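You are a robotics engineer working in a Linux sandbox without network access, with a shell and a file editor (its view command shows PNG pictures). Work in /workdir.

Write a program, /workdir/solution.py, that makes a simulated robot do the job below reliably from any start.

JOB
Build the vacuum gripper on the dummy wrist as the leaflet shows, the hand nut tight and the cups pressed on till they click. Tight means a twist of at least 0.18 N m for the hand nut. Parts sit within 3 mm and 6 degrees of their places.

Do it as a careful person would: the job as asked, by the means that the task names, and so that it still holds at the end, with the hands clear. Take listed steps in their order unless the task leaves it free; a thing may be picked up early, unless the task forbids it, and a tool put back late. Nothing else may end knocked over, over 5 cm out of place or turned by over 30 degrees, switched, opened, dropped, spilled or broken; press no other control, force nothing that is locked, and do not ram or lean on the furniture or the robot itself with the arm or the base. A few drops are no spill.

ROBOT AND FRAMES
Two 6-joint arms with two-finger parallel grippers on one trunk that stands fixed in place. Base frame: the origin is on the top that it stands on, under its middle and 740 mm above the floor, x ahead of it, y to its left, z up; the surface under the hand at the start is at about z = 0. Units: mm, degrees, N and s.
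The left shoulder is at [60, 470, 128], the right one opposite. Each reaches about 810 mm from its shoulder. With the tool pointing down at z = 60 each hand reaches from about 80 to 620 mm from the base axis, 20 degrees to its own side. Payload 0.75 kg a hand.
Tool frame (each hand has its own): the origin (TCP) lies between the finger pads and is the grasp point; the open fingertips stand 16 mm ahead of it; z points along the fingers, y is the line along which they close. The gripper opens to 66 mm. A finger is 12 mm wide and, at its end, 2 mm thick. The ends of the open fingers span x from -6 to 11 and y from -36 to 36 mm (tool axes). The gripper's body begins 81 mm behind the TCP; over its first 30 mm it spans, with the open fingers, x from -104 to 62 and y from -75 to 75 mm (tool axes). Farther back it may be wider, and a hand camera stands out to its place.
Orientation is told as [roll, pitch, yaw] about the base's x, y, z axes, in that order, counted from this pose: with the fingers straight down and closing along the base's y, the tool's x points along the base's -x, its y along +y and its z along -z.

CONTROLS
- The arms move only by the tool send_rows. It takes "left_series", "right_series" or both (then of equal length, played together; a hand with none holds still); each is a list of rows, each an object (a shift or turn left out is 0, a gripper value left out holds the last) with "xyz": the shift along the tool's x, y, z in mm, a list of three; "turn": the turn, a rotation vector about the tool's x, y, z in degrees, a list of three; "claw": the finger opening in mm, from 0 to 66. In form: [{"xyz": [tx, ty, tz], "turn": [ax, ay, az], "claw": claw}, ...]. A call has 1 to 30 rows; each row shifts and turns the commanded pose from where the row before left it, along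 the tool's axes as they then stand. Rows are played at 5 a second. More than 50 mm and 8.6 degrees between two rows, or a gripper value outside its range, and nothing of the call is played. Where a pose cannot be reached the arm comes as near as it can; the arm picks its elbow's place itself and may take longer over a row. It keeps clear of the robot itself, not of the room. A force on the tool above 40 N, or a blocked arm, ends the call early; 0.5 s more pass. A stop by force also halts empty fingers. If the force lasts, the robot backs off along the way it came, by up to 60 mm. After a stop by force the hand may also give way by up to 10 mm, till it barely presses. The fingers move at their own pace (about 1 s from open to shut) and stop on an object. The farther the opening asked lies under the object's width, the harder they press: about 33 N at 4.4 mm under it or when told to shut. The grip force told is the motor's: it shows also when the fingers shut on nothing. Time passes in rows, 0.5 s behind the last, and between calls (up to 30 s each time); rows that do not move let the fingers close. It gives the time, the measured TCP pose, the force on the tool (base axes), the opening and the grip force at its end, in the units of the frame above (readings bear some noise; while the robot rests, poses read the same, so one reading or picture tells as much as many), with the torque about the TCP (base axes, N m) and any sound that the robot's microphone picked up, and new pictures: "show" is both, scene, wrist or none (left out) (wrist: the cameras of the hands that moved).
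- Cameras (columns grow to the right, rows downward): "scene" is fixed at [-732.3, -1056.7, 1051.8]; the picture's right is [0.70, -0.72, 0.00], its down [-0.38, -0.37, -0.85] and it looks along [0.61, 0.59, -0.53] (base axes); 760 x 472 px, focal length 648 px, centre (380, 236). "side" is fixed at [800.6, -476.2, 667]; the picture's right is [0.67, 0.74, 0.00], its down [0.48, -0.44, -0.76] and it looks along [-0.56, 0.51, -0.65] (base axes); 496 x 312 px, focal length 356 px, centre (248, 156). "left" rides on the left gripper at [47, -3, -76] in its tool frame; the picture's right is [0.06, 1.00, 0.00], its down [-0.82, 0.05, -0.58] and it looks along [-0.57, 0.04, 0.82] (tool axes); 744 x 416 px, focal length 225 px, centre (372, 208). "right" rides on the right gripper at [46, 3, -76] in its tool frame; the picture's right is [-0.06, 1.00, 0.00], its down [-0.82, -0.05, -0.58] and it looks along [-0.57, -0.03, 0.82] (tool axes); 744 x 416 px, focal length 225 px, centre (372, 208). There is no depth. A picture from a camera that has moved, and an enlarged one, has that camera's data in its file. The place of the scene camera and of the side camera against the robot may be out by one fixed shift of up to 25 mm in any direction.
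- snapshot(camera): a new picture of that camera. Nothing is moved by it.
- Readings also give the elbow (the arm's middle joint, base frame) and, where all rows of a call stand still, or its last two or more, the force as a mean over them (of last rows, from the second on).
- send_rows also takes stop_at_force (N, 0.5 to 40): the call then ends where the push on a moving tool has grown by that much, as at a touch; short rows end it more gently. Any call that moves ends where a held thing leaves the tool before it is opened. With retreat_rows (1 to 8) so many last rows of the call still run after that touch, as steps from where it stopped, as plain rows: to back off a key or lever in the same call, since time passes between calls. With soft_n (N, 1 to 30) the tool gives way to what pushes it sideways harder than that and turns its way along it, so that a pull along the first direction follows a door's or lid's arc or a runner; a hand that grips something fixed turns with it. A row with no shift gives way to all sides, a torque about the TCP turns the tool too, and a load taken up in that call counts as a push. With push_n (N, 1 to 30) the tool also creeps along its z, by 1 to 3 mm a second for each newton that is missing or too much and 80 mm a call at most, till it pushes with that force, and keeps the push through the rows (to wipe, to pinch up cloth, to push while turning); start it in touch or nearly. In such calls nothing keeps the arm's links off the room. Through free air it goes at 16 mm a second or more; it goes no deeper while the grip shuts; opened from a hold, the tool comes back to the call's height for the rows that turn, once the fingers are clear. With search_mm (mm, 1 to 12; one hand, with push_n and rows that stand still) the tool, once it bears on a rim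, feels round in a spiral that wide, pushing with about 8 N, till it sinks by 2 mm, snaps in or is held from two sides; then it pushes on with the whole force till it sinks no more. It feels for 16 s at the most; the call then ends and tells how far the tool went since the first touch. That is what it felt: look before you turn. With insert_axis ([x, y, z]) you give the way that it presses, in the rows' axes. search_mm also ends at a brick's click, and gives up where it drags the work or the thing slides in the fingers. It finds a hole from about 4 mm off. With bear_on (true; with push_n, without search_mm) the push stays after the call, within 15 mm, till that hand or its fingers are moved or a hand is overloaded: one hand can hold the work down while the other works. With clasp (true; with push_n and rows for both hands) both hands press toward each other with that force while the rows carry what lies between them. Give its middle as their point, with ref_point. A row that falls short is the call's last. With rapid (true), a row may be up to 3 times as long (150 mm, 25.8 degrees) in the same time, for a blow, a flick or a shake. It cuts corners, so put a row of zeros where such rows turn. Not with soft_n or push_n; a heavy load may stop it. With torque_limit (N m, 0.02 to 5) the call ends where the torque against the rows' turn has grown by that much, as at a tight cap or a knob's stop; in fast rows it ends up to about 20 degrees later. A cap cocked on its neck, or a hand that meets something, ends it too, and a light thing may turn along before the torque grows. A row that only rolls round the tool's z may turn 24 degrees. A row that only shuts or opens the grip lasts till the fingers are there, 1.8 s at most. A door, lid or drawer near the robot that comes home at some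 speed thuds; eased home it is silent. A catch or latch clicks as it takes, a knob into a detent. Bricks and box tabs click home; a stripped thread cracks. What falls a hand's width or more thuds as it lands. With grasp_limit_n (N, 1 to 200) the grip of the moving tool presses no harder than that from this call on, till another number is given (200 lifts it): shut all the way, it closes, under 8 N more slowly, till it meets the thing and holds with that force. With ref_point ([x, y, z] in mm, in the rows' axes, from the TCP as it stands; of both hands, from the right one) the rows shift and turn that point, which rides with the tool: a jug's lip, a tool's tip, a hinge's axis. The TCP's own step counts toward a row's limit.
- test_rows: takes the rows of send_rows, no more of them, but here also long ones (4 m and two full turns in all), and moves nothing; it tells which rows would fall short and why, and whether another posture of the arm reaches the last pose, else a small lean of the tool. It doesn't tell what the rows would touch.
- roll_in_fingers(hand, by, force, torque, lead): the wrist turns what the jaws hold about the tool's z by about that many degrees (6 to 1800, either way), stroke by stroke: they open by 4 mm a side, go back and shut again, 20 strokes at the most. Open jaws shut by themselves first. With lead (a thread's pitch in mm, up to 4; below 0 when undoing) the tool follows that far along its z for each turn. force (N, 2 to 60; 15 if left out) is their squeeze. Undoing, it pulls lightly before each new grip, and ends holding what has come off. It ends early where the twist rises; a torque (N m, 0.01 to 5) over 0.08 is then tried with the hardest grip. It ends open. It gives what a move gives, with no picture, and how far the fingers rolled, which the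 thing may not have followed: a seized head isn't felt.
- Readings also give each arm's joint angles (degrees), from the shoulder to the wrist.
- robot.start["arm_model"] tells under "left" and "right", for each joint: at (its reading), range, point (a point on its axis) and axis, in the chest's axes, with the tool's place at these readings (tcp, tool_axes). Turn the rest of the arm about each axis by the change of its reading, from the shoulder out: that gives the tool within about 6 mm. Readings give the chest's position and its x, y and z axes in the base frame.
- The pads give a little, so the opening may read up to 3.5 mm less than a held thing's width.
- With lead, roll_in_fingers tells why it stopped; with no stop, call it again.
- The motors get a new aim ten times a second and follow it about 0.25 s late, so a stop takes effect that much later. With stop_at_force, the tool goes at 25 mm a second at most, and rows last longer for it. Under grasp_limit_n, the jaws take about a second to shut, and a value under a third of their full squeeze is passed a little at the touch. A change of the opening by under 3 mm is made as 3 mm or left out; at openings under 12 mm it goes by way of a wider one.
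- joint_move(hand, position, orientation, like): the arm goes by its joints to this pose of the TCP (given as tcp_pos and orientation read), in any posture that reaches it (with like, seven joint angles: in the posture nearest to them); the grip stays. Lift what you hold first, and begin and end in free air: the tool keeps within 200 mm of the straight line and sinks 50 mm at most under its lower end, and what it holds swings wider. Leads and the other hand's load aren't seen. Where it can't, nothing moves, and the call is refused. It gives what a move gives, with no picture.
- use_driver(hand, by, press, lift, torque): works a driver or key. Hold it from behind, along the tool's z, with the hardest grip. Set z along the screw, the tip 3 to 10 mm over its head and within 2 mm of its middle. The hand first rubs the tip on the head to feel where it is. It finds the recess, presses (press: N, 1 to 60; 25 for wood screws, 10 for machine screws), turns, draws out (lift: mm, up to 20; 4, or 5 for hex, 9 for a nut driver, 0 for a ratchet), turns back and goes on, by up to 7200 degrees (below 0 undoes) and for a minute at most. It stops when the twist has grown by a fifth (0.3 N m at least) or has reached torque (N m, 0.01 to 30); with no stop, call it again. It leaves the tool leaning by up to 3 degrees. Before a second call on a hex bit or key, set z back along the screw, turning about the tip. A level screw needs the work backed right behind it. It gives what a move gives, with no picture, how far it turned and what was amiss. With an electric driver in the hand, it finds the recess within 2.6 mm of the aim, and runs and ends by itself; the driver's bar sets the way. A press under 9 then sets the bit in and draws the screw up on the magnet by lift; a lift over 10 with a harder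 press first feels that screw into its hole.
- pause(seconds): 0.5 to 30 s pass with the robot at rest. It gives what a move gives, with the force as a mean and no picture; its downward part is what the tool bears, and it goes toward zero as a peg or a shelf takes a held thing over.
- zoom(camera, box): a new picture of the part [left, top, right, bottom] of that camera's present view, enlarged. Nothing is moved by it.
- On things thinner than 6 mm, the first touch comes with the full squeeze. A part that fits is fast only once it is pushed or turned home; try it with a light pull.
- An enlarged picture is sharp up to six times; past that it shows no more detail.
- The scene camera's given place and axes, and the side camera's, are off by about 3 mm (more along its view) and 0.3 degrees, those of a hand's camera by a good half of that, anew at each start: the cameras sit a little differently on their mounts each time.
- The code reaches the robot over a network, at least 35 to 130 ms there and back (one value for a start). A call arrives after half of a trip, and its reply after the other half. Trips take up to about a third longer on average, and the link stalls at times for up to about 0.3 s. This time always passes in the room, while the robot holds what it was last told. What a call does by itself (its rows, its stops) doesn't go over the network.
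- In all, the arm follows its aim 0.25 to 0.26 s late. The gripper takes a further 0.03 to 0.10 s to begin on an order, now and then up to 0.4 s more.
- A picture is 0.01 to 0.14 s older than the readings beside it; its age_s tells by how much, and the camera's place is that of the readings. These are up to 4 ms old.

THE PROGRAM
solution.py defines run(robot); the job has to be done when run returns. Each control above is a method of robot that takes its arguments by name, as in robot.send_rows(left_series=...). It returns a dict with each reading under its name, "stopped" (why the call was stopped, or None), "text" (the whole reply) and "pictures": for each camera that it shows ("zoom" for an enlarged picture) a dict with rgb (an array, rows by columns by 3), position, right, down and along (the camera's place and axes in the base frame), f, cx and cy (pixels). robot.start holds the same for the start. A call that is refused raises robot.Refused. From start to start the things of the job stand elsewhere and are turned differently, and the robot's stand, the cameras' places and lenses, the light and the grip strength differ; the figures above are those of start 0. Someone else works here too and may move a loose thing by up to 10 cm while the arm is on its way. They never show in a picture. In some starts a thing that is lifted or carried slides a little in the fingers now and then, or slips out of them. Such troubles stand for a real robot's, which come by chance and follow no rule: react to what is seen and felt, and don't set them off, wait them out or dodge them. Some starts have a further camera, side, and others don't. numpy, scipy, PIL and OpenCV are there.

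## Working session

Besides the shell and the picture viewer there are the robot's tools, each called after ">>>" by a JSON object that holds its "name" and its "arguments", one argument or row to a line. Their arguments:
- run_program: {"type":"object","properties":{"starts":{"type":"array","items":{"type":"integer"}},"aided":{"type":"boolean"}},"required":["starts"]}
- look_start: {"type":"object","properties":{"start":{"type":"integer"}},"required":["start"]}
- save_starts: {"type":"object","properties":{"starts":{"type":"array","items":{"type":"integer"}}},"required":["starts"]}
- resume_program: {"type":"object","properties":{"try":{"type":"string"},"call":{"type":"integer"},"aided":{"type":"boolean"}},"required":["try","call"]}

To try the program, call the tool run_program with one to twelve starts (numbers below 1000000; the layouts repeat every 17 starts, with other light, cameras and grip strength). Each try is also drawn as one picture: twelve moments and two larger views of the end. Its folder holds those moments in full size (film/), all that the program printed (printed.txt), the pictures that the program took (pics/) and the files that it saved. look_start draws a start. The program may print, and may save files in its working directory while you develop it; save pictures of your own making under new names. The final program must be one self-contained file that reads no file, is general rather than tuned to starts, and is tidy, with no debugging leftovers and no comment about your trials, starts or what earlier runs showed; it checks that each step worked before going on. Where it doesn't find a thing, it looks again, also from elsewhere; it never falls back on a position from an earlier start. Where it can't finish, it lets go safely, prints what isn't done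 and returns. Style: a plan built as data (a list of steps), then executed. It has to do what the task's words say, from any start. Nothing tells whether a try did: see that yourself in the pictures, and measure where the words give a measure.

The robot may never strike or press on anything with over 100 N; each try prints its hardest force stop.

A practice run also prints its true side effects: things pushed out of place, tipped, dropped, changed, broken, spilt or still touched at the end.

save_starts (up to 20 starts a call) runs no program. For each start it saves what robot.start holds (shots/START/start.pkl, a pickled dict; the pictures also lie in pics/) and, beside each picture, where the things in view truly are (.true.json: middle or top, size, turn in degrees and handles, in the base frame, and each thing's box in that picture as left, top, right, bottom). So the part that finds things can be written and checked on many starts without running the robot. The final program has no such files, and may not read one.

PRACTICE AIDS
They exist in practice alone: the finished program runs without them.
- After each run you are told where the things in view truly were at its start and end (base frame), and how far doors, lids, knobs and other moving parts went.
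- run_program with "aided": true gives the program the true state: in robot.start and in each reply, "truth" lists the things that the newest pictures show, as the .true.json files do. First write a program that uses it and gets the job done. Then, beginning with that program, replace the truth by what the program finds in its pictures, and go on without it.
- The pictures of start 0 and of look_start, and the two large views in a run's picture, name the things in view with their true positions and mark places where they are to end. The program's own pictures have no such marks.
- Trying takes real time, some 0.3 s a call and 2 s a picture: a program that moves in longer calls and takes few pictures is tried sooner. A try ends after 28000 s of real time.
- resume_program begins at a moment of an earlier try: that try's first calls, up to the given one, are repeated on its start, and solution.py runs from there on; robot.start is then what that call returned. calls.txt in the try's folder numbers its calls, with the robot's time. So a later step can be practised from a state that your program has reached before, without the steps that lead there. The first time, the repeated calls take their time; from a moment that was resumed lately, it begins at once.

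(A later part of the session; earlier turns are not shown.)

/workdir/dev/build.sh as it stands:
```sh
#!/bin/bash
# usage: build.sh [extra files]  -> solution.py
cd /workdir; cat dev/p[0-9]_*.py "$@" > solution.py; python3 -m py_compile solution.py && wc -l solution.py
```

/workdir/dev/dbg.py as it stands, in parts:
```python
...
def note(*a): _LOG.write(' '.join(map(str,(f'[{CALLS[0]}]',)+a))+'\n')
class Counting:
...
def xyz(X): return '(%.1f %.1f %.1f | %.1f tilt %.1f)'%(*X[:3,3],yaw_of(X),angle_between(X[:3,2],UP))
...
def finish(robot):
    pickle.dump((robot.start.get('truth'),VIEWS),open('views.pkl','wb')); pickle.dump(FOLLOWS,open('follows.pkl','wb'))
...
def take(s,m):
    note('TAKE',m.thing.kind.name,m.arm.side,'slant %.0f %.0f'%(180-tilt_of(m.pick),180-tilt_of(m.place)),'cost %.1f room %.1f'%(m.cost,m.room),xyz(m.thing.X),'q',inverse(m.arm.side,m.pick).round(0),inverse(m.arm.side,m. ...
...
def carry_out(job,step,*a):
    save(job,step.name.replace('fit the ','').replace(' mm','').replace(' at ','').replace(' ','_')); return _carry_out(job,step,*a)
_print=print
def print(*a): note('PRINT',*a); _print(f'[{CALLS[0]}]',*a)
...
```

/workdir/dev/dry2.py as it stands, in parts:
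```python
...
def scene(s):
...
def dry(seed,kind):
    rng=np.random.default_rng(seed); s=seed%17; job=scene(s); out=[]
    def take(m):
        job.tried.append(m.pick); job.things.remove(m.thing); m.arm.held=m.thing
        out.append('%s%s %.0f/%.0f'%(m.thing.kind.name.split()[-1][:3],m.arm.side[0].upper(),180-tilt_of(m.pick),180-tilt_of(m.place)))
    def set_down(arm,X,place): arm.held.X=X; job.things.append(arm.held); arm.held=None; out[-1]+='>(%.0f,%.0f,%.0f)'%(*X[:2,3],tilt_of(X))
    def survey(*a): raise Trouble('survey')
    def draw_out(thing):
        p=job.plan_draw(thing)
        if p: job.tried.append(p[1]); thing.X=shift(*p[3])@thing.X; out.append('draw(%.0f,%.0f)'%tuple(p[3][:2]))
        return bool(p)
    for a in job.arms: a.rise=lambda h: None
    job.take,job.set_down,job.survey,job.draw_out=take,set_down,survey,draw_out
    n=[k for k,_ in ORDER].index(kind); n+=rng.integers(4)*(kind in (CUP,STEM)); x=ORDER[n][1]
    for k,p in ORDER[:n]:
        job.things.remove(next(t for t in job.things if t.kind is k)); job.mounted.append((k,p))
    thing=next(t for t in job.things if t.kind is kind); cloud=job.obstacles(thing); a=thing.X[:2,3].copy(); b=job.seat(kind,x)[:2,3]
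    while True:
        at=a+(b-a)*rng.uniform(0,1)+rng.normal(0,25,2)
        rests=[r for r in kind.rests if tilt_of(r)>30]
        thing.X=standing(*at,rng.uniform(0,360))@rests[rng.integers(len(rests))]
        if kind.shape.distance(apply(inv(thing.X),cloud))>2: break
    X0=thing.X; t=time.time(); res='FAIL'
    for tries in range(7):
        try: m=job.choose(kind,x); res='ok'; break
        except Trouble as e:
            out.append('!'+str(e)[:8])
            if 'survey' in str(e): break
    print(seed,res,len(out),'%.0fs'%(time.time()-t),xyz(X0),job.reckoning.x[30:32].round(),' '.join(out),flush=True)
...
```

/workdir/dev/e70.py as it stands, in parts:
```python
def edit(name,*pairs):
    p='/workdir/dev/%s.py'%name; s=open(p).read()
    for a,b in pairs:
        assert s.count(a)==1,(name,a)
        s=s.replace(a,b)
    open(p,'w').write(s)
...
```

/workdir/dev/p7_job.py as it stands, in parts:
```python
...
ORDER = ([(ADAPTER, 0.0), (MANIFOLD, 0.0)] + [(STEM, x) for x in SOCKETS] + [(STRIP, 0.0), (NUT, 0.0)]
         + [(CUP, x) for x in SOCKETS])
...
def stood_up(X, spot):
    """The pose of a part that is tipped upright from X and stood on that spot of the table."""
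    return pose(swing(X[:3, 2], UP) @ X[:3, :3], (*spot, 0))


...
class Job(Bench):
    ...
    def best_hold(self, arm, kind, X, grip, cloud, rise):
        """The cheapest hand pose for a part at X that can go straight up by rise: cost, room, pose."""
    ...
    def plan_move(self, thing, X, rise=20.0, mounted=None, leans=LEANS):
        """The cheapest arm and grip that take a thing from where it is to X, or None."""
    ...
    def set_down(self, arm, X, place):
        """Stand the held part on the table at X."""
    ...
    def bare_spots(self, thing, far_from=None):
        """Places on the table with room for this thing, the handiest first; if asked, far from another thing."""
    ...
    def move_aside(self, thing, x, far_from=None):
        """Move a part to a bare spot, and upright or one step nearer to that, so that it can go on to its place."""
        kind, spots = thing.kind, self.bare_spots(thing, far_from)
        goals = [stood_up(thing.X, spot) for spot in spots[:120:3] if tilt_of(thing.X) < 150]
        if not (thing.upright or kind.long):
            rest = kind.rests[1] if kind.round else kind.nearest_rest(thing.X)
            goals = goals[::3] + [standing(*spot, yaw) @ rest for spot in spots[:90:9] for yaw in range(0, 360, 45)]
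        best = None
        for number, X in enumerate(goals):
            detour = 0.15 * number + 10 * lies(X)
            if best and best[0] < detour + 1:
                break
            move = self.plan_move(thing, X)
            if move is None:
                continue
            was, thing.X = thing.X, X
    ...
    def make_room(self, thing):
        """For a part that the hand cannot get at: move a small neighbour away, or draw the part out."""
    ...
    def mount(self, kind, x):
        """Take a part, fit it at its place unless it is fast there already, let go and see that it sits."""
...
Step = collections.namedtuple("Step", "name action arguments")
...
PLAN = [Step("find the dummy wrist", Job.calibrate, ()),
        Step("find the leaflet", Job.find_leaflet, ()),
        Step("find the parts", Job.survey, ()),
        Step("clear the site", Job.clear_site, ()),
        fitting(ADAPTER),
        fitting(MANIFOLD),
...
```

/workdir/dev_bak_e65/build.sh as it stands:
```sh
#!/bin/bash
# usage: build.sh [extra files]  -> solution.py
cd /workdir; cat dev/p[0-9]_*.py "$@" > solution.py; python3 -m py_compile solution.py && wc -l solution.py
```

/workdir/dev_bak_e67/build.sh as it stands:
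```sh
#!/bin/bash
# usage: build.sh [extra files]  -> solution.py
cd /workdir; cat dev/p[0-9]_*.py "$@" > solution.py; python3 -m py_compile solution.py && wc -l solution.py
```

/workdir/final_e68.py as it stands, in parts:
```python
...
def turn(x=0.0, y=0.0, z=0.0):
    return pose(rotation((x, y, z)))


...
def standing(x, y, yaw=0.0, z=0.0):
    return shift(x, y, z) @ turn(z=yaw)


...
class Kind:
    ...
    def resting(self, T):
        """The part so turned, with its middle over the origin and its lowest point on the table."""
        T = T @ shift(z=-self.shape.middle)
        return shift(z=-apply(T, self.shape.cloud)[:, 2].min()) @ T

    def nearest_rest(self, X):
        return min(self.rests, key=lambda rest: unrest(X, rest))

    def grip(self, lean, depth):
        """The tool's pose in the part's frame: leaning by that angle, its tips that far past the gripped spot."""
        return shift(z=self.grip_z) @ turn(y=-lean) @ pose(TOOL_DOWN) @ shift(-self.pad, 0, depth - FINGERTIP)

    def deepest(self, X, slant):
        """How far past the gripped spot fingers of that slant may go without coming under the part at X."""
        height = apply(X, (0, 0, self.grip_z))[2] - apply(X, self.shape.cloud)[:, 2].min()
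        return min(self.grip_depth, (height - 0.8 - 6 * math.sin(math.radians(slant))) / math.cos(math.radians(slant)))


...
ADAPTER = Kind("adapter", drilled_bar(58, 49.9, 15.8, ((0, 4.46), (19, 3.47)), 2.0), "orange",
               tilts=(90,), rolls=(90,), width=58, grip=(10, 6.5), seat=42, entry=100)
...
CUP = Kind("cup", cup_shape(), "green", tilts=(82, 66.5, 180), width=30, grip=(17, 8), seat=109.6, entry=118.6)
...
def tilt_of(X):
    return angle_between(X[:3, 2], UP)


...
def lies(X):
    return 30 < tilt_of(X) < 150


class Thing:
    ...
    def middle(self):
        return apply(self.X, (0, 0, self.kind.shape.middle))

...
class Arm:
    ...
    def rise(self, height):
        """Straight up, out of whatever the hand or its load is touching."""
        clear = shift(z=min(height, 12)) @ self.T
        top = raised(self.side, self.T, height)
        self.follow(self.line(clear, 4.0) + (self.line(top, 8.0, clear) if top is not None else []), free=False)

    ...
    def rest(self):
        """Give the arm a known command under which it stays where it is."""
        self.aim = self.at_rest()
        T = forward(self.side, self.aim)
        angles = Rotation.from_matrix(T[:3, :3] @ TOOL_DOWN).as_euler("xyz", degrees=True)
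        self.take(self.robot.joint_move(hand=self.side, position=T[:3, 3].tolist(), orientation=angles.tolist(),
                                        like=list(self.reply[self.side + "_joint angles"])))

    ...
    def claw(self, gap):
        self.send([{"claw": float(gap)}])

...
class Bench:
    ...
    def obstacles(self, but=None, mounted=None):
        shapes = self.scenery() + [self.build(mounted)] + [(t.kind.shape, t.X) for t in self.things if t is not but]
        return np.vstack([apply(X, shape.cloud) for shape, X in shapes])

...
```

```bash
cd /workdir; tail -3 /tmp/a1.txt | cut -c1-200; pkill -f dry2; export OMP_NUM_THREADS=1 OPENBLAS_NUM_THREADS=1
(timeout 540 python3 -m dev.dry2 cup 0 34 > /tmp/a1.txt 2>&1 &) ; timeout 540 python3 -m dev.dry2 stem 0 34 > /tmp/a2.txt 2>&1; sleep 5; cat /tmp/a1.txt /tmp/a2.txt | cut -c1-220
```

```text
13 ok 1 18s (213.2 -25.7 24.9 | 157.8 tilt 90.0) [305. -70.] adaL 55/35>(220,40,0)
14 ok 2 26s (224.2 -256.3 24.9 | -129.1 tilt 90.0) [ 205. -120.] steR 20/20>(320,-180,0) adaR 35/55>(140,-280,0)
15 ok 1 6s (211.1 101.2 29.0 | 164.5 tilt 90.0) [257. -15.] adaL 45/45>(280,160,0)
0 ok 1 5s (410.2 -103.4 7.2 | -67.2 tilt 66.5) [305.  30.] cupR 28/38>(180,-120,0)
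1 ok 0 0s (384.2 63.6 11.5 | -162.1 tilt 82.0) [305. -20.] 
2 ok 2 24s (222.7 -273.0 11.5 | -144.0 tilt 82.0) [ 255. -120.] cupR 5/5>(120,-232,82) cupR 36/46>(140,-220,0)
3 ok 1 4s (326.2 -468.6 11.5 | 33.9 tilt 82.0) [305. -70.] cupR 46/36>(240,-300,0)
4 ok 0 0s (269.3 -300.5 11.5 | -46.2 tilt 82.0) [305. -70.] 
5 ok 0 0s (125.0 -200.0 11.5 | 17.6 tilt 82.0) [255. -70.] 
6 ok 0 0s (178.5 -257.1 7.2 | -117.2 tilt 66.5) [ 255. -120.] 
7 ok 3 22s (247.9 -203.1 7.2 | 108.1 tilt 66.5) [255. -70.] draw(-40,-45) cupR 3/13>(188,-280,82) cupR 36/46>(140,-180,0)
8 ok 1 1s (207.3 -283.5 7.2 | 38.5 tilt 66.5) [305. -20.] cupR 28/38>(220,-240,0)
9 ok 1 3s (339.5 59.7 7.2 | -61.0 tilt 66.5) [255.  30.] cupR 33/33>(420,60,0)
0 ok 1 2s (394.7 -252.9 11.4 | 112.8 tilt 99.0) [305.  30.] steR 40/59>(220,-120,0)
1 ok 0 0s (233.9 -315.5 11.4 | -61.3 tilt 99.0) [305. -20.] 
2 ok 2 13s (315.0 -228.7 11.4 | -24.3 tilt 99.0) [ 255. -120.] steR 10/10>(400,-165,99) steL 40/59>(380,-160,0)
3 ok 1 1s (328.5 -194.1 11.4 | -146.1 tilt 99.0) [305. -70.] steR 40/59>(240,-240,0)
4 ok 0 0s (431.4 -183.3 11.4 | 38.6 tilt 99.0) [305. -70.] 
5 ok 0 0s (218.2 -168.5 11.4 | -160.6 tilt 99.0) [255. -70.] 
6 ok 0 0s (136.8 -122.1 11.4 | 62.8 tilt 99.0) [ 255. -120.] 
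7 ok 2 9s (238.3 -196.0 11.4 | -71.9 tilt 99.0) [255. -70.] draw(-75,-49) steR 40/59>(160,-220,0)
8 ok 0 0s (361.6 -4.6 11.4 | -141.5 tilt 99.0) [305. -20.] 
9 ok 0 0s (243.1 -99.6 11.4 | -178.0 tilt 99.0) [255.  30.] 
10 ok 1 3s (107.1 -263.1 11.4 | 4.6 tilt 99.0) [255. -20.] steR 40/59>(120,-260,0)
11 ok 0 0s (241.0 6.5 11.4 | 161.4 tilt 99.0) [255. -70.] 
12 ok 0 0s (104.3 -149.7 11.4 | 142.7 tilt 99.0) [305. -20.] 
13 ok 3 19s (287.3 -155.8 11.4 | -152.2 tilt 99.0) [305. -70.] draw(-36,-115) steR 0/0>(180,-145,99) steR 40/59>(180,-120,0)
14 ok 0 0s (290.5 -31.6 11.4 | -11.8 tilt 99.0) [ 205. -120.] 
15 ok 1 6s (210.4 -153.4 11.4 | -15.5 tilt 99.0) [257. -15.] steR 40/59>(120,-180,0)
16 ok 0 0s (387.1 99.8 11.4 | 43.7 tilt 99.0) [255.  30.] 
17 ok 0 0s (416.2 -43.2 11.4 | -102.6 tilt 99.0) [305.  30.] 
18 ok 2 6s (300.8 -201.6 11.4 | -8.9 tilt 99.0) [305. -20.] cupR 0/0>(180,-120,0) steR 40/59>(240,-280,0)
19 ok 0 0s (273.8 -236.9 11.4 | -67.8 tilt 99.0) [ 255. -120.] 
20 ok 2 12s (384.4 -168.9 11.4 | -32.7 tilt 99.0) [305. -70.] steR 10/10>(420,-45,99) steL 40/59>(420,-40,0)
21 ok 0 0s (461.2 -216.0 11.4 | -100.2 tilt 99.0) [305. -70.] 
22 ok 2 19s (235.9 -242.1 11.4 | -14.6 tilt 99.0) [255. -70.] steR 10/10>(197,-277,99) steR 40/59>(160,-260,0)
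23 ok 0 0s (155.0 -159.8 11.4 | -157.0 tilt 99.0) [ 255. -120.] 
24 ok 0 0s (184.4 -38.8 11.4 | 23.1 tilt 99.0) [255. -70.] 
25 ok 0 0s (431.0 -33.3 11.4 | -179.3 tilt 99.0) [305. -20.] 
26 ok 2 20s (174.8 -153.6 11.4 | 112.7 tilt 99.0) [255.  30.] steR 5/5>(205,-120,99) steR 40/59>(160,-160,0)
27 ok 1 5s (235.4 88.7 11.4 | 155.2 tilt 99.0) [255. -20.] steR 10/10>(380,20,0)
28 ok 0 0s (194.3 -37.9 11.4 | 94.5 tilt 99.0) [255. -70.] 
29 ok 3 15s (336.2 -120.7 11.4 | -133.5 tilt 99.0) [305. -20.] draw(79,-43) steR 0/0>(420,-125,99) steL 40/59>(420,-100,0)
30 ok 0 0s (241.5 -60.0 11.4 | 101.8 tilt 99.0) [305. -70.] 
31 ok 0 0s (128.1 -345.1 11.4 | 172.3 tilt 99.0) [ 205. -120.] 
32 ok 2 8s (224.7 -95.7 11.4 | 67.2 tilt 99.0) [257. -15.] draw(-55,23) steR 50/50>(140,-120,0)
33 ok 1 4s (269.1 -75.7 11.4 | 32.0 tilt 99.0) [255.  30.] steR 40/59>(160,-160,0)
```

```bash
cd /workdir; cat > dev/t_fresh.py <<'EOF'


def run(robot):
    robot=Counting(robot)
    st=dict(robot.pause(seconds=0.5)); st['pictures']={s:robot.snapshot(camera=s)['pictures'][s] for s in ('left','right')}
    robot.start=st
    try:
        job=Job(robot)
        for a in job.arms: a.rest(); a.claw(66)
        for step in PLAN[:6]:
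            if not carry_out(job,step): break
    except Exception as e: note(traceback.format_exc()); print('EXC',repr(e))
    finish(robot)
    _print(''.join(l[:170]+'\n' for l in open('log.txt').read().split('\n') if 'DRAW' in l or 'TAKE' in l))
EOF
dev/build.sh dev/dbg.py dev/t_fresh.py; sleep 120; cat /tmp/a1.txt | tail -n +11 | cut -c1-220;  export OMP_NUM_THREADS=1 OPENBLAS_NUM_THREADS=1; (timeout 900 python3 -m dev.dry2 "hand nut" 0 34 > /tmp/a2.txt 2>&1 &)
```

```text
2133 solution.py
```

>>> {"name": "resume_program", "arguments": {
  "try": "078_start356",
  "call": 82
}}

```text
start 356: the program ran to its end; ended at 390 s after 159 calls; force stops 0; side effects: none; picture: runs/079_start356/film.png
truly, at the start (base frame, mm): wrist adapter middle [37.0, 228.0, 8.0], turned 142.0 degrees; vacuum manifold middle [296.0, 213.0, 11.0], turned -175.0 degrees; cup stem middle [370.0, -247.0, 26.0], turned -175.0 degrees; cup stem middle [109.0, -210.0, 26.0], turned 32.0 degrees; cup stem middle [410.0, 113.0, 26.0], turned -102.0 degrees; cup stem middle [205.0, -133.0, 26.0], turned -133.0 degrees; clamp strip middle [259.0, 402.0, 18.0], turned -87.0 degrees; hand nut middle [80.0, 60.0, 9.0], turned 46.0 degrees; suction cup middle [338.0, 69.0, 12.0], turned -171.0 degrees; suction cup middle [157.0, 122.0, 12.0], turned 150.0 degrees; suction cup middle [208.0, -226.0, 12.0], turned 175.0 degrees; suction cup middle [58.0, -257.0, 12.0], turned -50.0 degrees; strip rest middle [259.0, 402.0, 7.0], turned -87.0 degrees; stem holder middle [305.0, -205.0, 9.0], turned -90.0 degrees
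truly, at the end (base frame, mm): wrist adapter middle [255.0, 30.0, 50.0], turned 90.0 degrees; vacuum manifold middle [255.0, 30.0, 69.0], turned 90.0 degrees; cup stem middle [370.0, -247.0, 26.0], turned -175.0 degrees; cup stem middle [109.0, -210.0, 26.0], turned 32.0 degrees; cup stem middle [410.0, 113.0, 26.0], turned -102.0 degrees; cup stem middle [205.0, -133.0, 26.0], turned -133.0 degrees; clamp strip middle [259.0, 402.0, 18.0], turned -87.0 degrees; hand nut middle [80.0, 60.0, 9.0], turned 46.0 degrees; suction cup middle [338.0, 69.0, 12.0], turned -171.0 degrees; suction cup middle [157.0, 122.0, 12.0], turned 150.0 degrees; suction cup middle [208.0, -226.0, 12.0], turned 175.0 degrees; suction cup middle [58.0, -257.0, 12.0], turned -50.0 degrees; stem holder middle [305.0, -205.0, 9.0], turned -90.0 degrees; leaflet middle [565.0, -42.0, 133.0], turned -97.0 degrees; strip rest middle [259.0, 402.0, 7.0], turned -87.0 degrees
[83] fit the adapter: the move was stopped: stopped in row 5 (right hand): the held thing left the tool; the commanded pose is now the measured one
[72] TAKE adapter right slant 0 0 cost 5.8 room 18.8 (161.9 17.4 22.6 | 98.2 tilt 89.8) q [77. 35. 76. -0. 69. 69.] [  81.   13.  112.   -0.   55. -144.]
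[89] TAKE adapter left slant 1 0 cost 6.8 room 16.3 (156.6 14.0 0.2 | 97.0 tilt 0.5) q [-78.  31.  87.   0.  63.   5.] [-66.  30.  79.   0.  71.  23.]
[116] TAKE manifold left slant 1 0 cost 6.3 room 59.8 (296.3 210.8 -1.6 | 4.8 tilt 1.0) q [-48.  12. 118.   1.  50. -53.] [-66.  29.  77.   0.  74.  23.]
```

```bash
cd /workdir; sed -n '/TAKE adapter right/,/TAKE adapter left/p' runs/079_start356/log.txt | cut -c1-220; cat /tmp/a1.txt | tail -n +10 | cut -c1-220; echo; cat /tmp/a2.txt | cut -c1-220; pgrep -fa dry2
```

```text
[72] TAKE adapter right slant 0 0 cost 5.8 room 18.8 (161.9 17.4 22.6 | 98.2 tilt 89.8) q [77. 35. 76. -0. 69. 69.] [  81.   13.  112.   -0.   55. -144.]
[76]    fit adapter score 0.91 n 153 (164.0 18.8 25.7 | 98.4 tilt 90.1) moved [1.1 3.1 2.3 0.3 0.2 0.1] sd [0.03 0.03 0.11 0.1  0.06 0.07]
[79]    settled in 0 off [ 0.63  1.2  -0.31  0.23 -0.11  0.15] F [-0.5  0.7  2.6] lag [-0.07  0.59 -0.14 -0.21 -0.11 -0.19] gap 66.0
[80]    gap 57.0
[82]    send_rows {} t 257.1 stopped in row 5 (right hand): the held thing left the tool [cmd=meas]
[82]    SHORT by travel from [75.8 34.9 73.1  2.  72.9 65. ] to [  80.5   10.2  109.4    1.6   61.4 -146.7] got [75.8 31.3 63.9  2.  85.6 65.3] aim [  80.6    9.9  109.5    1.4   61.3 -146.7] F [ 1.   1.6 -1.8] joints [7
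 [[  76.   34.   71.    2.   76.   65.]
 [  76.   33.   70.    2.   78.   65.]
 [  76.   32.   67.    2.   81.   65.]
 [  76.   32.   65.    2.   84.   65.]
 [  76.   31.   62.    2.   88.   65.]
 [  76.   31.   59.    2.   91.   65.]
 [  76.   31.   55.    2.   94.   65.]
 [  76.   32.   51.    2.   98.   65.]
 [  78.    2.   84.    2.   94.  -41.]
 [  81.    3.   94.    2.   84. -147.]
 [  81.    3.   96.    2.   82. -147.]
 [  81.    4.   99.    2.   79. -147.]
 [  81.    4.  101.    2.   76. -147.]
 [  81.    5.  103.    2.   73. -147.]
 [  81.    6.  105.    2.   70. -147.]
 [  81.    7.  106.    2.   67. -147.]
 [  81.    9.  108.    2.   64. -147.]
 [  81.   10.  109.    2.   61. -147.]] 
 left_finger_gap: 65.8
left_finger_force: 0.0
left_joint angles: [20.0, -25.5, 0.0, 105.0, -2.9, 99.2, -2.4]
left_elbow: [-10.9, 496.1, 424.1]
right_tcp_pos: [176.6, 19.2, 126.6]
right_orientation: [0.1, 2.1, 10.4]
right_contact_force: [1.0, 1.6, -1.8]
right_ft_torque: [0.12, 0.02, -0.01]
right_finger_gap: 13.9
right_finger_force: 0.1
right_joint angles: [75.8, 31.4, 0.0, 63.8, 2.0, 85.7, 65.2]
right_elbow: [110.9, -268.9, 352.9]
right joints allow a turn about the tool's z of: [110.0, -240.0]
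chest position: [-0.1, 0.1, 127.9]
chest axes: [[1.0, 0.0, 0.0], [0.0, 1.0, 0.0], [0.0, 0.0, 1.0]]
stopped in row 5 (right hand): the held thing left the tool; the commanded pose is now the measured one
[83] PRINT fit the adapter: the move was stopped: stopped in row 5 (right hand): the held thing left the tool; the commanded pose is now the measured one
[89]    fit adapter score 0.93 n 188 (156.6 14.0 0.2 | 97.0 tilt 0.5) moved [-0.5 -1.3  0.2  0.3 -0.5 97. ] sd [0.09 0.11 0.37 0.3  0.62 0.13]
[89] TAKE adapter left slant 1 0 cost 6.8 room 16.3 (156.6 14.0 0.2 | 97.0 tilt 0.5) q [-78.  31.  87.   0.  63.   5.] [-66.  30.  79.   0.  71.  23.]
9 ok 1 3s (339.5 59.7 7.2 | -61.0 tilt 66.5) [255.  30.] cupR 33/33>(420,60,0)

0 ok 1 3s (242.6 299.9 5.5 | -67.2 tilt 45.0) [305.  30.] nutL 12/32>(220,300,0)
1 ok 6 42s (324.5 -100.8 14.0 | 174.7 tilt 90.0) [305. -20.] draw(28,-10) cupR 10/10>(180,-40,0) draw(19,-23) nutR 10/10>(160,-129,90) nutR 40/50>(160,-140,0) !no hand 
2 ok 1 6s (167.8 -154.0 14.0 | -144.0 tilt 90.0) [ 255. -120.] nutR 40/50>(140,-140,0)
3 ok 2 12s (224.8 -6.8 14.0 | -95.6 tilt 90.0) [305. -70.] draw(-49,35) nutR 40/50>(140,-60,0)
4 ok 2 42s (399.9 -1.7 18.0 | 38.6 tilt 180.0) [305. -70.] nutR 50/40>(420,51,90) nutL 40/50>(420,-80,0)
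5 ok 3 20s (246.8 -158.3 14.0 | 17.6 tilt 90.0) [255. -70.] draw(-76,-48) nutR 10/10>(186,-266,90) nutR 40/50>(200,-300,0)
6 ok 2 23s (88.3 98.9 5.5 | -117.2 tilt 45.0) [ 255. -120.] nutL 18/28>(111,60,90) nutR 40/50>(120,-200,0)
7 ok 1 5s (256.0 74.8 5.5 | 160.2 tilt 45.0) [255. -70.] nutL 32/12>(140,20,0)
8 ok 2 47s (385.6 -98.8 18.0 | -48.3 tilt 180.0) [305. -20.] nutR 50/40>(420,-109,90) nutL 40/50>(420,-100,0)
9 ok 1 6s (345.9 67.9 5.5 | -61.0 tilt 45.0) [255.  30.] nutL 17/28>(400,140,0)
10 ok 2 104s (180.8 -29.2 18.0 | 4.6 tilt 180.0) [255. -20.] nutR 40/50>(120,-149,90) nutR 40/50>(120,-280,0)
11 ok 1 6s (329.8 -80.0 14.0 | 53.3 tilt 90.0) [255. -70.] nutL 40/50>(380,-40,0)
12 ok 2 35s (152.1 116.3 14.0 | -37.3 tilt 90.0) [305. -20.] nutL 0/0>(160,149,90) nutL 40/50>(200,100,0)
13 ok 2 30s (436.7 202.2 18.0 | -22.2 tilt 180.0) [305. -70.] nutL 50/40>(400,151,90) nutL 50/40>(180,40,0)
14 ok 2 55s (43.0 -248.7 18.0 | 50.9 tilt 180.0) [ 205. -120.] nutR 50/40>(340,-209,90) nutR 50/40>(320,-200,0)
15 ok 3 23s (273.7 83.0 14.0 | 164.5 tilt 90.0) [257. -15.] draw(64,63) nutL 5/5>(334,134,90) nutL 50/40>(340,160,0)
16 ok 1 8s (186.0 77.3 5.5 | -136.3 tilt 45.0) [255.  30.] nutL 32/12>(120,-40,0)
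17 ok 2 42s (204.2 298.9 18.0 | -102.6 tilt 180.0) [305.  30.] nutL 50/40>(174,254,90) nutL 50/40>(160,160,0)
18 ok 2 77s (323.6 -119.8 18.0 | -44.7 tilt 180.0) [305. -20.] nutR 40/50>(180,-69,90) nutR 40/50>(180,-60,0)
16944 timeout 900 python3 -m dev.dry2 hand nut 0 34
```

```bash
cd /workdir; cat /tmp/a2.txt | tail -n +20 | cut -c1-220; pkill -f dry2; export OMP_NUM_THREADS=1 OPENBLAS_NUM_THREADS=1; sed -e "s/^    X0=thing.X; t=time.time()/    print(xyz(thing.X),n,job.reckoning.x[30:32].round(),flush=True); import faulthandler; faulthandler.dump_traceback_later(60,repeat=True); globals()['OUT']=out\n&/" -e "s/out=\[\]/out=type('L',(list,),{'append':lambda s,v:(print(v,time.ctime(),flush=True),list.append(s,v))})()/" dev/dry2.py > dev/dry3.py; timeout 200 python3 -m dev.dry3 cup 10 11 2>&1 | grep -v "runpy\|^$" | cut -c1-150 | head -70
```

```text
19 ok 2 27s (189.5 -109.9 14.0 | 166.3 tilt 90.0) [ 255. -120.] nutR 10/10>(140,-129,90) nutR 40/50>(140,-120,0)
(175.2 -365.0 24.0 | 4.6 tilt 180.0) 11 [255. -20.]
draw(28,10) Fri Dec 25 20:22:44 2026
draw(5,30) Fri Dec 25 20:23:02 2026
draw(-2,30) Fri Dec 25 20:23:25 2026
Timeout (0:01:00)!
Thread 0x00007f1e6c538780 (most recent call first):
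  <invalid frame>
draw(-2,30) Fri Dec 25 20:23:53 2026
Timeout (0:01:00)!
Thread 0x00007f1e6c538780 (most recent call first):
  File "/workdir/dev/p1_geom.py", line 56 in apply
  File "/workdir/dev/p6_job.py", line 15 in clearance
  File "/workdir/dev/p6_job.py", line 26 in room_along
  File "/workdir/dev/p7_job.py", line 61 in best_hold
  File "/workdir/dev/p7_job.py", line 85 in plan_move
  File "/workdir/dev/p7_job.py", line 205 in move_aside
  File "/workdir/dev/p7_job.py", line 110 in <genexpr>
  File "/workdir/dev/p7_job.py", line 110 in choose
  File "/workdir/dev/dry3.py", line 41 in dry
  File "/workdir/dev/dry3.py", line 47 in <module>
draw(5,30) Fri Dec 25 20:24:36 2026
!no cup i Fri Dec 25 20:24:36 2026
draw(-2,30) Fri Dec 25 20:25:26 2026
Timeout (0:01:00)!
Thread 0x00007f1e6c538780 (most recent call first):
  File "/workdir/dev/p2_vision.py", line 63 in distance
  File "/workdir/dev/p6_job.py", line 18 in clearance
  File "/workdir/dev/p6_job.py", line 26 in room_along
  File "/workdir/dev/p7_job.py", line 61 in best_hold
  File "/workdir/dev/p7_job.py", line 85 in plan_move
  File "/workdir/dev/p7_job.py", line 205 in move_aside
  File "/workdir/dev/p7_job.py", line 110 in <genexpr>
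  File "/workdir/dev/p7_job.py", line 110 in choose
  File "/workdir/dev/dry3.py", line 41 in dry
  File "/workdir/dev/dry3.py", line 47 in <module>
```

>>> {"name": "resume_program", "arguments": {
  "try": "078_start356",
  "call": 82
}}

```text
start 356: the program ran to its end; ended at 427 s after 175 calls; force stops 0; side effects: none; picture: runs/080_start356/film.png
truly, at the start (base frame, mm): wrist adapter middle [37.0, 228.0, 8.0], turned 142.0 degrees; vacuum manifold middle [296.0, 213.0, 11.0], turned -175.0 degrees; cup stem middle [370.0, -247.0, 26.0], turned -175.0 degrees; cup stem middle [109.0, -210.0, 26.0], turned 32.0 degrees; cup stem middle [410.0, 113.0, 26.0], turned -102.0 degrees; cup stem middle [205.0, -133.0, 26.0], turned -133.0 degrees; clamp strip middle [259.0, 402.0, 18.0], turned -87.0 degrees; hand nut middle [80.0, 60.0, 9.0], turned 46.0 degrees; suction cup middle [338.0, 69.0, 12.0], turned -171.0 degrees; suction cup middle [157.0, 122.0, 12.0], turned 150.0 degrees; suction cup middle [208.0, -226.0, 12.0], turned 175.0 degrees; suction cup middle [58.0, -257.0, 12.0], turned -50.0 degrees; strip rest middle [259.0, 402.0, 7.0], turned -87.0 degrees; stem holder middle [305.0, -205.0, 9.0], turned -90.0 degrees
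truly, at the end (base frame, mm): wrist adapter middle [255.0, 30.0, 50.0], turned 90.0 degrees; vacuum manifold middle [255.0, 30.0, 69.0], turned 90.0 degrees; cup stem middle [370.0, -247.0, 26.0], turned -175.0 degrees; cup stem middle [109.0, -210.0, 26.0], turned 32.0 degrees; cup stem middle [410.0, 113.0, 26.0], turned -102.0 degrees; cup stem middle [205.0, -133.0, 26.0], turned -133.0 degrees; clamp strip middle [259.0, 402.0, 18.0], turned -87.0 degrees; hand nut middle [80.0, 60.0, 9.0], turned 46.0 degrees; suction cup middle [338.0, 69.0, 12.0], turned -171.0 degrees; suction cup middle [157.0, 122.0, 12.0], turned 150.0 degrees; suction cup middle [208.0, -226.0, 12.0], turned 175.0 degrees; suction cup middle [58.0, -257.0, 12.0], turned -50.0 degrees; stem holder middle [305.0, -205.0, 9.0], turned -90.0 degrees; leaflet middle [565.0, -42.0, 133.0], turned -97.0 degrees; strip rest middle [259.0, 402.0, 7.0], turned -87.0 degrees
[71] TAKE adapter right slant 1 0 cost 5.8 room 17.5 (161.8 18.0 21.2 | 98.2 tilt 89.7) q [77. 36. 75. -0. 70. 69.] [  81.   13.  112.   -0.   55. -144.]
[91] TAKE adapter right slant 40 50 cost 14.7 room 19.9 (126.9 -93.2 25.7 | -44.6 tilt 90.4) q [ 97.   6. 136. -73.  32. -65.] [101.  14. 136. -95.  39. 139.]
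[110] TAKE adapter left slant 0 0 cost 7.0 room 28.2 (121.0 -79.2 0.0 | -44.9 tilt 0.0) q [-83.  48.  55.   0.  77. -39.] [-66.  30.  79.   0.  71.  23.]
[146] TAKE manifold left slant 1 0 cost 6.3 room 59.7 (296.5 210.8 -1.9 | 4.9 tilt 0.8) q [-48.  12. 118.   1.  50. -53.] [-66.  29.  77.   0.  74.  23.]
```

```bash
cd /workdir; export OMP_NUM_THREADS=1 OPENBLAS_NUM_THREADS=1; sed -n '/^def cup_shape/,/^$/p;/^def hand_shape/,/^class\|^def [a-z_]*shape/p' dev/p*.py | head -50; cat > dev/dry4.py <<'EOF'
import sys; A=sys.argv[1:]; sys.argv=['x','cup','0','0']
from dev.dry2 import *
job=scene(10)
for k,p in ORDER[:11]:
    job.things.remove(next(t for t in job.things if t.kind is k)); job.mounted.append((k,p))
thing=next(t for t in job.things if t.kind is CUP)
print([(t.kind.name,t.X[:2,3].round()) for t in job.things])
for at in ((175,-365),(205,-295),(205,-235),(400,-100),(250,200)):
    thing.X=standing(*at,4.6)@CUP.rests[3]; cloud=job.obstacles(thing)
    for lean in (121,131,141):
        sl=180-lean; d=CUP.deepest(thing.X,sl); d2=CUP.deepest(CUP.rests[1],lean-82)
        print(at,lean,'depth %.1f %.1f'%(d,d2),[ [np.round(job.best_hold(a,CUP,thing.X,CUP.grip(s*lean,min(d,d2)),cloud,20)[:2],1) for s in (1,-1)] for a in job.arms])
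thing.X=standing(250,200,4.6)@CUP.rests[3]; cloud=job.obstacles(thing)
for spot in job.bare_spots(thing)[:90:18]:
    for yaw in range(0,360,90):
        X=standing(*spot,yaw)@CUP.rests[1]; m=job.plan_move(thing,X); was,thing.X=thing.X,X; o=job.plan_move(thing,stood_up(X,thing.middle[:2])); thing.X=was
        print(spot,yaw,m and (round(m.cost,1),round(m.room,1)),o and (round(o.cost,1),round(o.room,1)))
EOF
time python3 -m dev.dry4
```

```text
def cup_shape():
    s = Shape(12, 1.2, 0.6).cone(0, 8, 7.8, rims=(1, 0)).cone(8, 13, 7.8, 13.45, rims=(0, 1))
    return s.cone(13, 18, 13.45, 8, rims=(0, 0), limbs=False).cone(18, 24, 8, 15, rims=(0, 1), limbs=False)

def hand_shape(gap):
    """The two fingers in the tool frame."""
    s = Shape(step=6.0)
    for side in (-1, 1):
        s.hull([(x, side * (gap / 2 + y), z) for z, x0, x1, thick in FINGER for x in (x0, x1) for y in (0, thick)])
    return s


# the rest of the gripper: rail, camera, bracket and wrist
BODY = (Shape(step=6.0).box(44, 152, -98, -74).box(42, 22, -96, -71, x=42).box(78, 48, -136, -92, x=-79)
        .box(76, 70, -235, -86, x=-3))
LEAFLET = leaflet_shape()
POLE = Shape(step=5.0).cone(0, 120, 48).cone(120, 450, 25, x=-15)
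ARM_FOOT = Shape(step=5.0).cone(0, 9, 107).cone(9, 75, 72).cone(75, 160, 62)


class Kind:
[('cup', array([ 179., -441.])), ('stem holder', array([ 305., -255.])), ('strip rest', array([258., 307.]))]
(175, -365) 121 depth 2.1 8.0 [[array([ inf, -inf]), array([ inf, -inf])], [array([ inf, -inf]), array([ inf, -inf])]]
(175, -365) 131 depth 2.5 8.0 [[array([ inf, -inf]), array([ inf, -inf])], [array([ inf, -inf]), array([ 2. , 11.4])]]
(175, -365) 141 depth 3.1 8.0 [[array([ inf, -inf]), array([ inf, -inf])], [array([3. , 7.3]), array([ 1.4, 14.6])]]
(205, -295) 121 depth 2.1 8.0 [[array([ inf, -inf]), array([ inf, -inf])], [array([ inf, -inf]), array([ inf, -inf])]]
(205, -295) 131 depth 2.5 8.0 [[array([ inf, -inf]), array([ inf, -inf])], [array([ inf, -inf]), array([ 2.1, 10.9])]]
(205, -295) 141 depth 3.1 8.0 [[array([ inf, -inf]), array([ inf, -inf])], [array([3.3, 7.3]), array([ 1.4, 27.2])]]
(205, -235) 121 depth 2.1 8.0 [[array([ inf, -inf]), array([ inf, -inf])], [array([ inf, -inf]), array([ inf, -inf])]]
(205, -235) 131 depth 2.5 8.0 [[array([ inf, -inf]), array([ 2.5, 10.6])], [array([ inf, -inf]), array([ 2.5, 11.4])]]
(205, -235) 141 depth 3.1 8.0 [[array([ inf, -inf]), array([8.6, 3.7])], [array([3.5, 7.3]), array([ 1.9, 26. ])]]
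(400, -100) 121 depth 2.1 8.0 [[array([ inf, -inf]), array([ inf, -inf])], [array([ inf, -inf]), array([ inf, -inf])]]
(400, -100) 131 depth 2.5 8.0 [[array([ inf, -inf]), array([ 2.5, 11.4])], [array([ inf, -inf]), array([ 2.9, 11.4])]]
(400, -100) 141 depth 3.1 8.0 [[array([4.2, 7.3]), array([ 0.7, 15. ])], [array([4.5, 7.3]), array([ 2.1, 16.3])]]
(250, 200) 121 depth 2.1 8.0 [[array([ inf, -inf]), array([ inf, -inf])], [array([ inf, -inf]), array([ inf, -inf])]]
(250, 200) 131 depth 2.5 8.0 [[array([ inf, -inf]), array([5.5, 6.6])], [array([ inf, -inf]), array([6. , 6.6])]]
(250, 200) 141 depth 3.1 8.0 [[array([4.5, 6.9]), array([6. , 5.9])], [array([ inf, -inf]), array([6.2, 4.2])]]
[200. 160.] 0 None None
[200. 160.] 90 None (np.float64(6.8), 20.6)
[200. 160.] 180 None (np.float64(5.9), np.float64(18.5))
[200. 160.] 270 None None
[360. 100.] 0 None (np.float64(12.5), 5.5)
[360. 100.] 90 None (np.float64(6.4), 30.8)
[360. 100.] 180 None None
[360. 100.] 270 None (np.float64(9.1), 6.0)
[380. 100.] 0 None None
[380. 100.] 90 None (np.float64(6.6), np.float64(18.5))
[380. 100.] 180 None None
[380. 100.] 270 None (np.float64(5.6), np.float64(18.5))
[380. 160.] 0 None None
[380. 160.] 90 None (np.float64(5.5), np.float64(19.9))
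[380. 160.] 180 None (np.float64(5.6), 19.4)
[380. 160.] 270 None (np.float64(4.3), np.float64(19.9))
[380. -20.] 0 None None
[380. -20.] 90 None (np.float64(6.0), np.float64(18.5))
[380. -20.] 180 None None
[380. -20.] 270 None (np.float64(6.2), 26.0)
real	0m17.873s
user	0m17.477s
sys	0m0.347s
```

```bash
cd /workdir; cat > dev/e71.py <<'EOF'
def edit(name,*pairs):
    p='/workdir/dev/%s.py'%name; s=open(p).read()
    for a,b in pairs:
        assert s.count(a)==1,(name,a)
        s=s.replace(a,b)
    open(p,'w').write(s)
edit('p7_job',('''        goals = [stood_up(thing.X, spot) for spot in spots[:120:3] if tilt_of(thing.X) < 150]
        if not (thing.upright or kind.long):
            rest = kind.rests[1] if kind.round else kind.nearest_rest(thing.X)
            goals = goals[::3] + [standing(*spot, yaw) @ rest for spot in spots[:90:9] for yaw in range(0, 360, 45)]
''','''        goals = [stood_up(thing.X, spot) for spot in spots[:120:3]]
        if not (thing.upright or kind.long):
            goals, rest = goals[::3], kind.rests[1] if kind.round else kind.nearest_rest(thing.X)
            if not lies(thing.X):
                goals, rest = [], kind.resting(turn(y=90))
            goals += [standing(*spot, yaw) @ rest for spot in spots[:90:9] for yaw in range(0, 360, 45)]
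'''))
EOF
python3 dev/e71.py; export OMP_NUM_THREADS=1 OPENBLAS_NUM_THREADS=1
cat > dev/t_flip.py <<'EOF'


def run(robot):
    robot=Counting(robot)
    st=dict(robot.pause(seconds=0.5)); st['pictures']={s:robot.snapshot(camera=s)['pictures'][s] for s in ('left','right')}
    robot.start=st
    try:
        job=Job(robot)
        for a in job.arms: a.rest(); a.claw(66)
        for step in PLAN[:3]:
            if not carry_out(job,step): break
        def near(at): return min((t for t in job.things if t.kind is CUP),key=lambda t:np.linalg.norm(t.X[:2,3]-at))
        def stage(job,at):
            for _ in range(4):
                t=near(at)
                _print('cup',xyz(t.X))
                if tilt_of(t.X)>150: return
                rest=CUP.resting(turn(y=90 if t.upright else 172)); best=None
                for spot in [(220,-60),(250,-100),(200,-100),(180,-40)]:
                    for yaw in range(0,360,30):
                        X=standing(*spot,yaw)@rest; m=job.plan_move(t,X)
                        if m is None: continue
                        c=m.cost
                        if t.upright:
                            was,t.X=t.X,standing(*spot,yaw)@CUP.rests[1]; o=job.plan_move(t,standing(*spot,0)@CUP.resting(turn(y=172))); t.X=was
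                            if o is None: continue
                            c+=o.cost
                        if not best or c<best[0]: best=c,m,X,spot
                    if best: break
                _,m,X,at=best; job.take(m); m.arm.rise(15); job.set_down(m.arm,X,m.place)
        def back(job):
            for _ in range(4):
                t=near((220,-60)); _print('back: cup',xyz(t.X))
                if t.upright: return
                job.tried=[]; job.move_aside(t,87.0) or job.make_room(t)
        def tidy(job):
            for t in job.things[:]:
                if t.kind is ADAPTER: job.mount(ADAPTER,0.0)
        carry_out(job,Step('tidy',tidy,()),3)
        carry_out(job,Step('stage',stage,((208,-226),)),3)
        carry_out(job,Step('back',back,()),3)
    except Exception as e: note(traceback.format_exc()); print('EXC',repr(e))
    finish(robot)
    _print(''.join(l[:170]+'\n' for l in open('log.txt').read().split('\n') if 'DRAW' in l or 'TAKE' in l))
EOF
sed -i 's/\[(220,-60),(250,-100),(200,-100),(180,-40)\]/[(200,-160),(220,-140),(200,-220),(180,-120)]/; s/near((220,-60))/near((200,-160))/' dev/t_flip.py
dev/build.sh dev/dbg.py dev/t_flip.py
(timeout 900 python3 -m dev.dry2 cup 10 34 > /tmp/a1.txt 2>&1 &); sleep 150; cat /tmp/a1.txt | cut -c1-200
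```

```text
2165 solution.py
10 ok 2 27s (175.2 -365.0 24.0 | 4.6 tilt 180.0) [255. -20.] cupR 50/40>(212,-260,90) cupR 50/40>(140,-240,0)
11 ok 0 0s (261.4 7.3 24.0 | 161.4 tilt 180.0) [255. -70.] 
12 ok 0 0s (388.4 -255.2 11.5 | -37.3 tilt 82.0) [305. -20.] 
13 ok 2 73s (307.2 -162.5 24.0 | -152.2 tilt 180.0) [305. -70.] cupR 50/40>(420,-172,90) cupR 40/50>(420,-160,0)
14 ok 0 0s (197.7 -0.3 24.0 | -11.8 tilt 180.0) [ 205. -120.] 
15 ok 2 8s (337.3 -211.4 11.5 | 164.5 tilt 82.0) [257. -15.] cupR 0/0>(332,-208,82) cupR 36/46>(340,-180,0)
16 ok 0 0s (262.2 -102.6 7.2 | -136.3 tilt 66.5) [255.  30.] 
17 ok 0 0s (339.3 -67.0 24.0 | -102.6 tilt 180.0) [305.  30.] 
18 ok 1 4s (341.8 -135.4 7.2 | -10.9 tilt 66.5) [305. -20.] cupR 23/43>(180,-40,0)
19 ok 2 31s (324.7 -211.2 7.2 | 112.2 tilt 66.5) [ 255. -120.] cupR 18/2>(380,-192,82) cupR 20/20>(160,-260,0)
```

>>> {"name": "resume_program", "arguments": {
  "try": "078_start356",
  "call": 82
}}

```text
start 356: the program ran to its end; ended at 483 s after 194 calls; force stops 0; side effects: none; picture: runs/081_start356/film.png
truly, at the start (base frame, mm): wrist adapter middle [37.0, 228.0, 8.0], turned 142.0 degrees; vacuum manifold middle [296.0, 213.0, 11.0], turned -175.0 degrees; cup stem middle [370.0, -247.0, 26.0], turned -175.0 degrees; cup stem middle [109.0, -210.0, 26.0], turned 32.0 degrees; cup stem middle [410.0, 113.0, 26.0], turned -102.0 degrees; cup stem middle [205.0, -133.0, 26.0], turned -133.0 degrees; clamp strip middle [259.0, 402.0, 18.0], turned -87.0 degrees; hand nut middle [80.0, 60.0, 9.0], turned 46.0 degrees; suction cup middle [338.0, 69.0, 12.0], turned -171.0 degrees; suction cup middle [157.0, 122.0, 12.0], turned 150.0 degrees; suction cup middle [208.0, -226.0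, 12.0], turned 175.0 degrees; suction cup middle [58.0, -257.0, 12.0], turned -50.0 degrees; strip rest middle [259.0, 402.0, 7.0], turned -87.0 degrees; stem holder middle [305.0, -205.0, 9.0], turned -90.0 degrees
truly, at the end (base frame, mm): wrist adapter middle [255.0, 30.0, 50.0], turned 90.0 degrees; vacuum manifold middle [296.0, 213.0, 11.0], turned -175.0 degrees; cup stem middle [370.0, -247.0, 26.0], turned -175.0 degrees; cup stem middle [109.0, -210.0, 26.0], turned 32.0 degrees; cup stem middle [410.0, 113.0, 26.0], turned -102.0 degrees; cup stem middle [204.0, -132.0, 26.0], turned -136.0 degrees; clamp strip middle [259.0, 402.0, 18.0], turned -87.0 degrees; hand nut middle [80.0, 60.0, 9.0], turned 46.0 degrees; suction cup middle [338.0, 69.0, 12.0], turned -171.0 degrees; suction cup middle [157.0, 122.0, 12.0], turned 150.0 degrees; suction cup middle [205.0, -161.0, 12.0], turned 21.0 degrees; suction cup middle [58.0, -257.0, 12.0], turned -50.0 degrees; stem holder middle [305.0, -205.0, 9.0], turned -90.0 degrees; strip rest middle [259.0, 402.0, 7.0], turned -87.0 degrees; leaflet middle [565.0, -42.0, 133.0], turned -97.0 degrees
cup (209.8 -229.7 -2.1 | 0.0 tilt 0.2)
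cup (207.0 -176.4 6.8 | 80.3 tilt 68.1)
[194] EXC TypeError('cannot unpack non-iterable NoneType object')
[72] TAKE adapter left slant 0 0 cost 5.3 room 18.7 (161.8 17.5 22.5 | 98.2 tilt 89.8) q [-76.  29.  87.   0.  64. -84.] [-82.  48.  52.   0.  80.  53.]
[90] TAKE adapter right slant 55 35 cost 13.1 room 18.7 (148.1 -74.5 27.1 | -45.2 tilt 89.8) q [  98.   12.  138. -101.   42.  143.] [ 95.  11. 130. -61.  30. -78.]
[109] TAKE adapter left slant 0 0 cost 7.0 room 30.8 (121.6 -82.6 0.0 | -45.5 tilt 0.0) q [-83.  49.  53.   0.  78. -38.] [-66.  30.  79.   0.  71.  23.]
[168] TAKE cup right slant 35 55 cost 8.1 room 12.3 (209.8 -229.7 -2.1 | 0.0 tilt 0.2) q [ 59.  24. 107.  -1.  84.  -1.] [ 74.  44.  79. -14. 110. 166.]
```

```bash
cat /tmp/a1.txt | tail -n +11 | cut -c1-200
```

```text
20 ok 2 27s (307.2 -533.2 24.0 | 69.9 tilt 180.0) [305. -70.] cupR 50/40>(272,-300,90) cupR 50/40>(160,-160,0)
21 ok 0 0s (180.7 -64.8 24.0 | 47.1 tilt 180.0) [305. -70.] 
22 ok 2 24s (336.4 -140.1 7.2 | 165.4 tilt 66.5) [255. -70.] cupR 18/2>(380,-132,82) cupL 36/46>(420,-140,0)
23 ok 0 0s (331.7 -195.2 7.2 | 163.7 tilt 66.5) [ 255. -120.] 
24 ok 0 0s (312.4 -143.8 11.5 | -156.9 tilt 82.0) [255. -70.] 
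25 ok 1 1s (172.9 -504.9 11.5 | 0.7 tilt 82.0) [305. -20.] cupR 36/46>(240,-260,0)
26 ok 1 5s (379.9 -259.7 7.2 | -67.3 tilt 66.5) [255.  30.] cupR 33/33>(400,-20,0)
27 ok 2 76s (292.8 65.3 24.0 | 155.2 tilt 180.0) [255. -20.] cupL 50/40>(380,92,90) cupR 0/0>(140,-80,0)
28 ok 2 78s (279.5 -187.4 24.0 | 11.7 tilt 180.0) [255. -70.] cupR 35/55>(380,-152,90) cupR 50/40>(360,-160,0)
29 ok 1 1s (258.6 -243.2 11.5 | 46.5 tilt 82.0) [305. -20.] cupR 31/51>(180,-120,0)
30 ok 0 0s (402.8 -189.6 11.5 | -78.2 tilt 82.0) [305. -70.] 
31 ok 0 0s (113.9 -212.7 24.0 | 63.9 tilt 180.0) [ 205. -120.] 
32 ok 2 9s (289.5 -138.3 11.5 | -112.8 tilt 82.0) [257. -15.] draw(55,-23) cupR 46/36>(340,-160,0)
33 ok 1 6s (194.1 -136.4 7.2 | -148.0 tilt 66.5) [255.  30.] cupR 28/38>(120,-160,0)
```

```bash
cd /workdir; sed -i 's/y=90 if t.upright else 172/y=90 if t.upright else 148/; s/turn(y=172)/turn(y=160)/; s/\[(200,-160),(220,-140),(200,-220),(180,-120)\]/[(200,-220),(200,-260),(180,-200),(220,-300),(180,-280)]/; s/near((200,-160))/near((200,-240))/; s/^        carry_out(job,Step(.tidy.*$//' dev/t_flip.py; dev/build.sh dev/dbg.py dev/t_flip.py
```

```text
2165 solution.py
```

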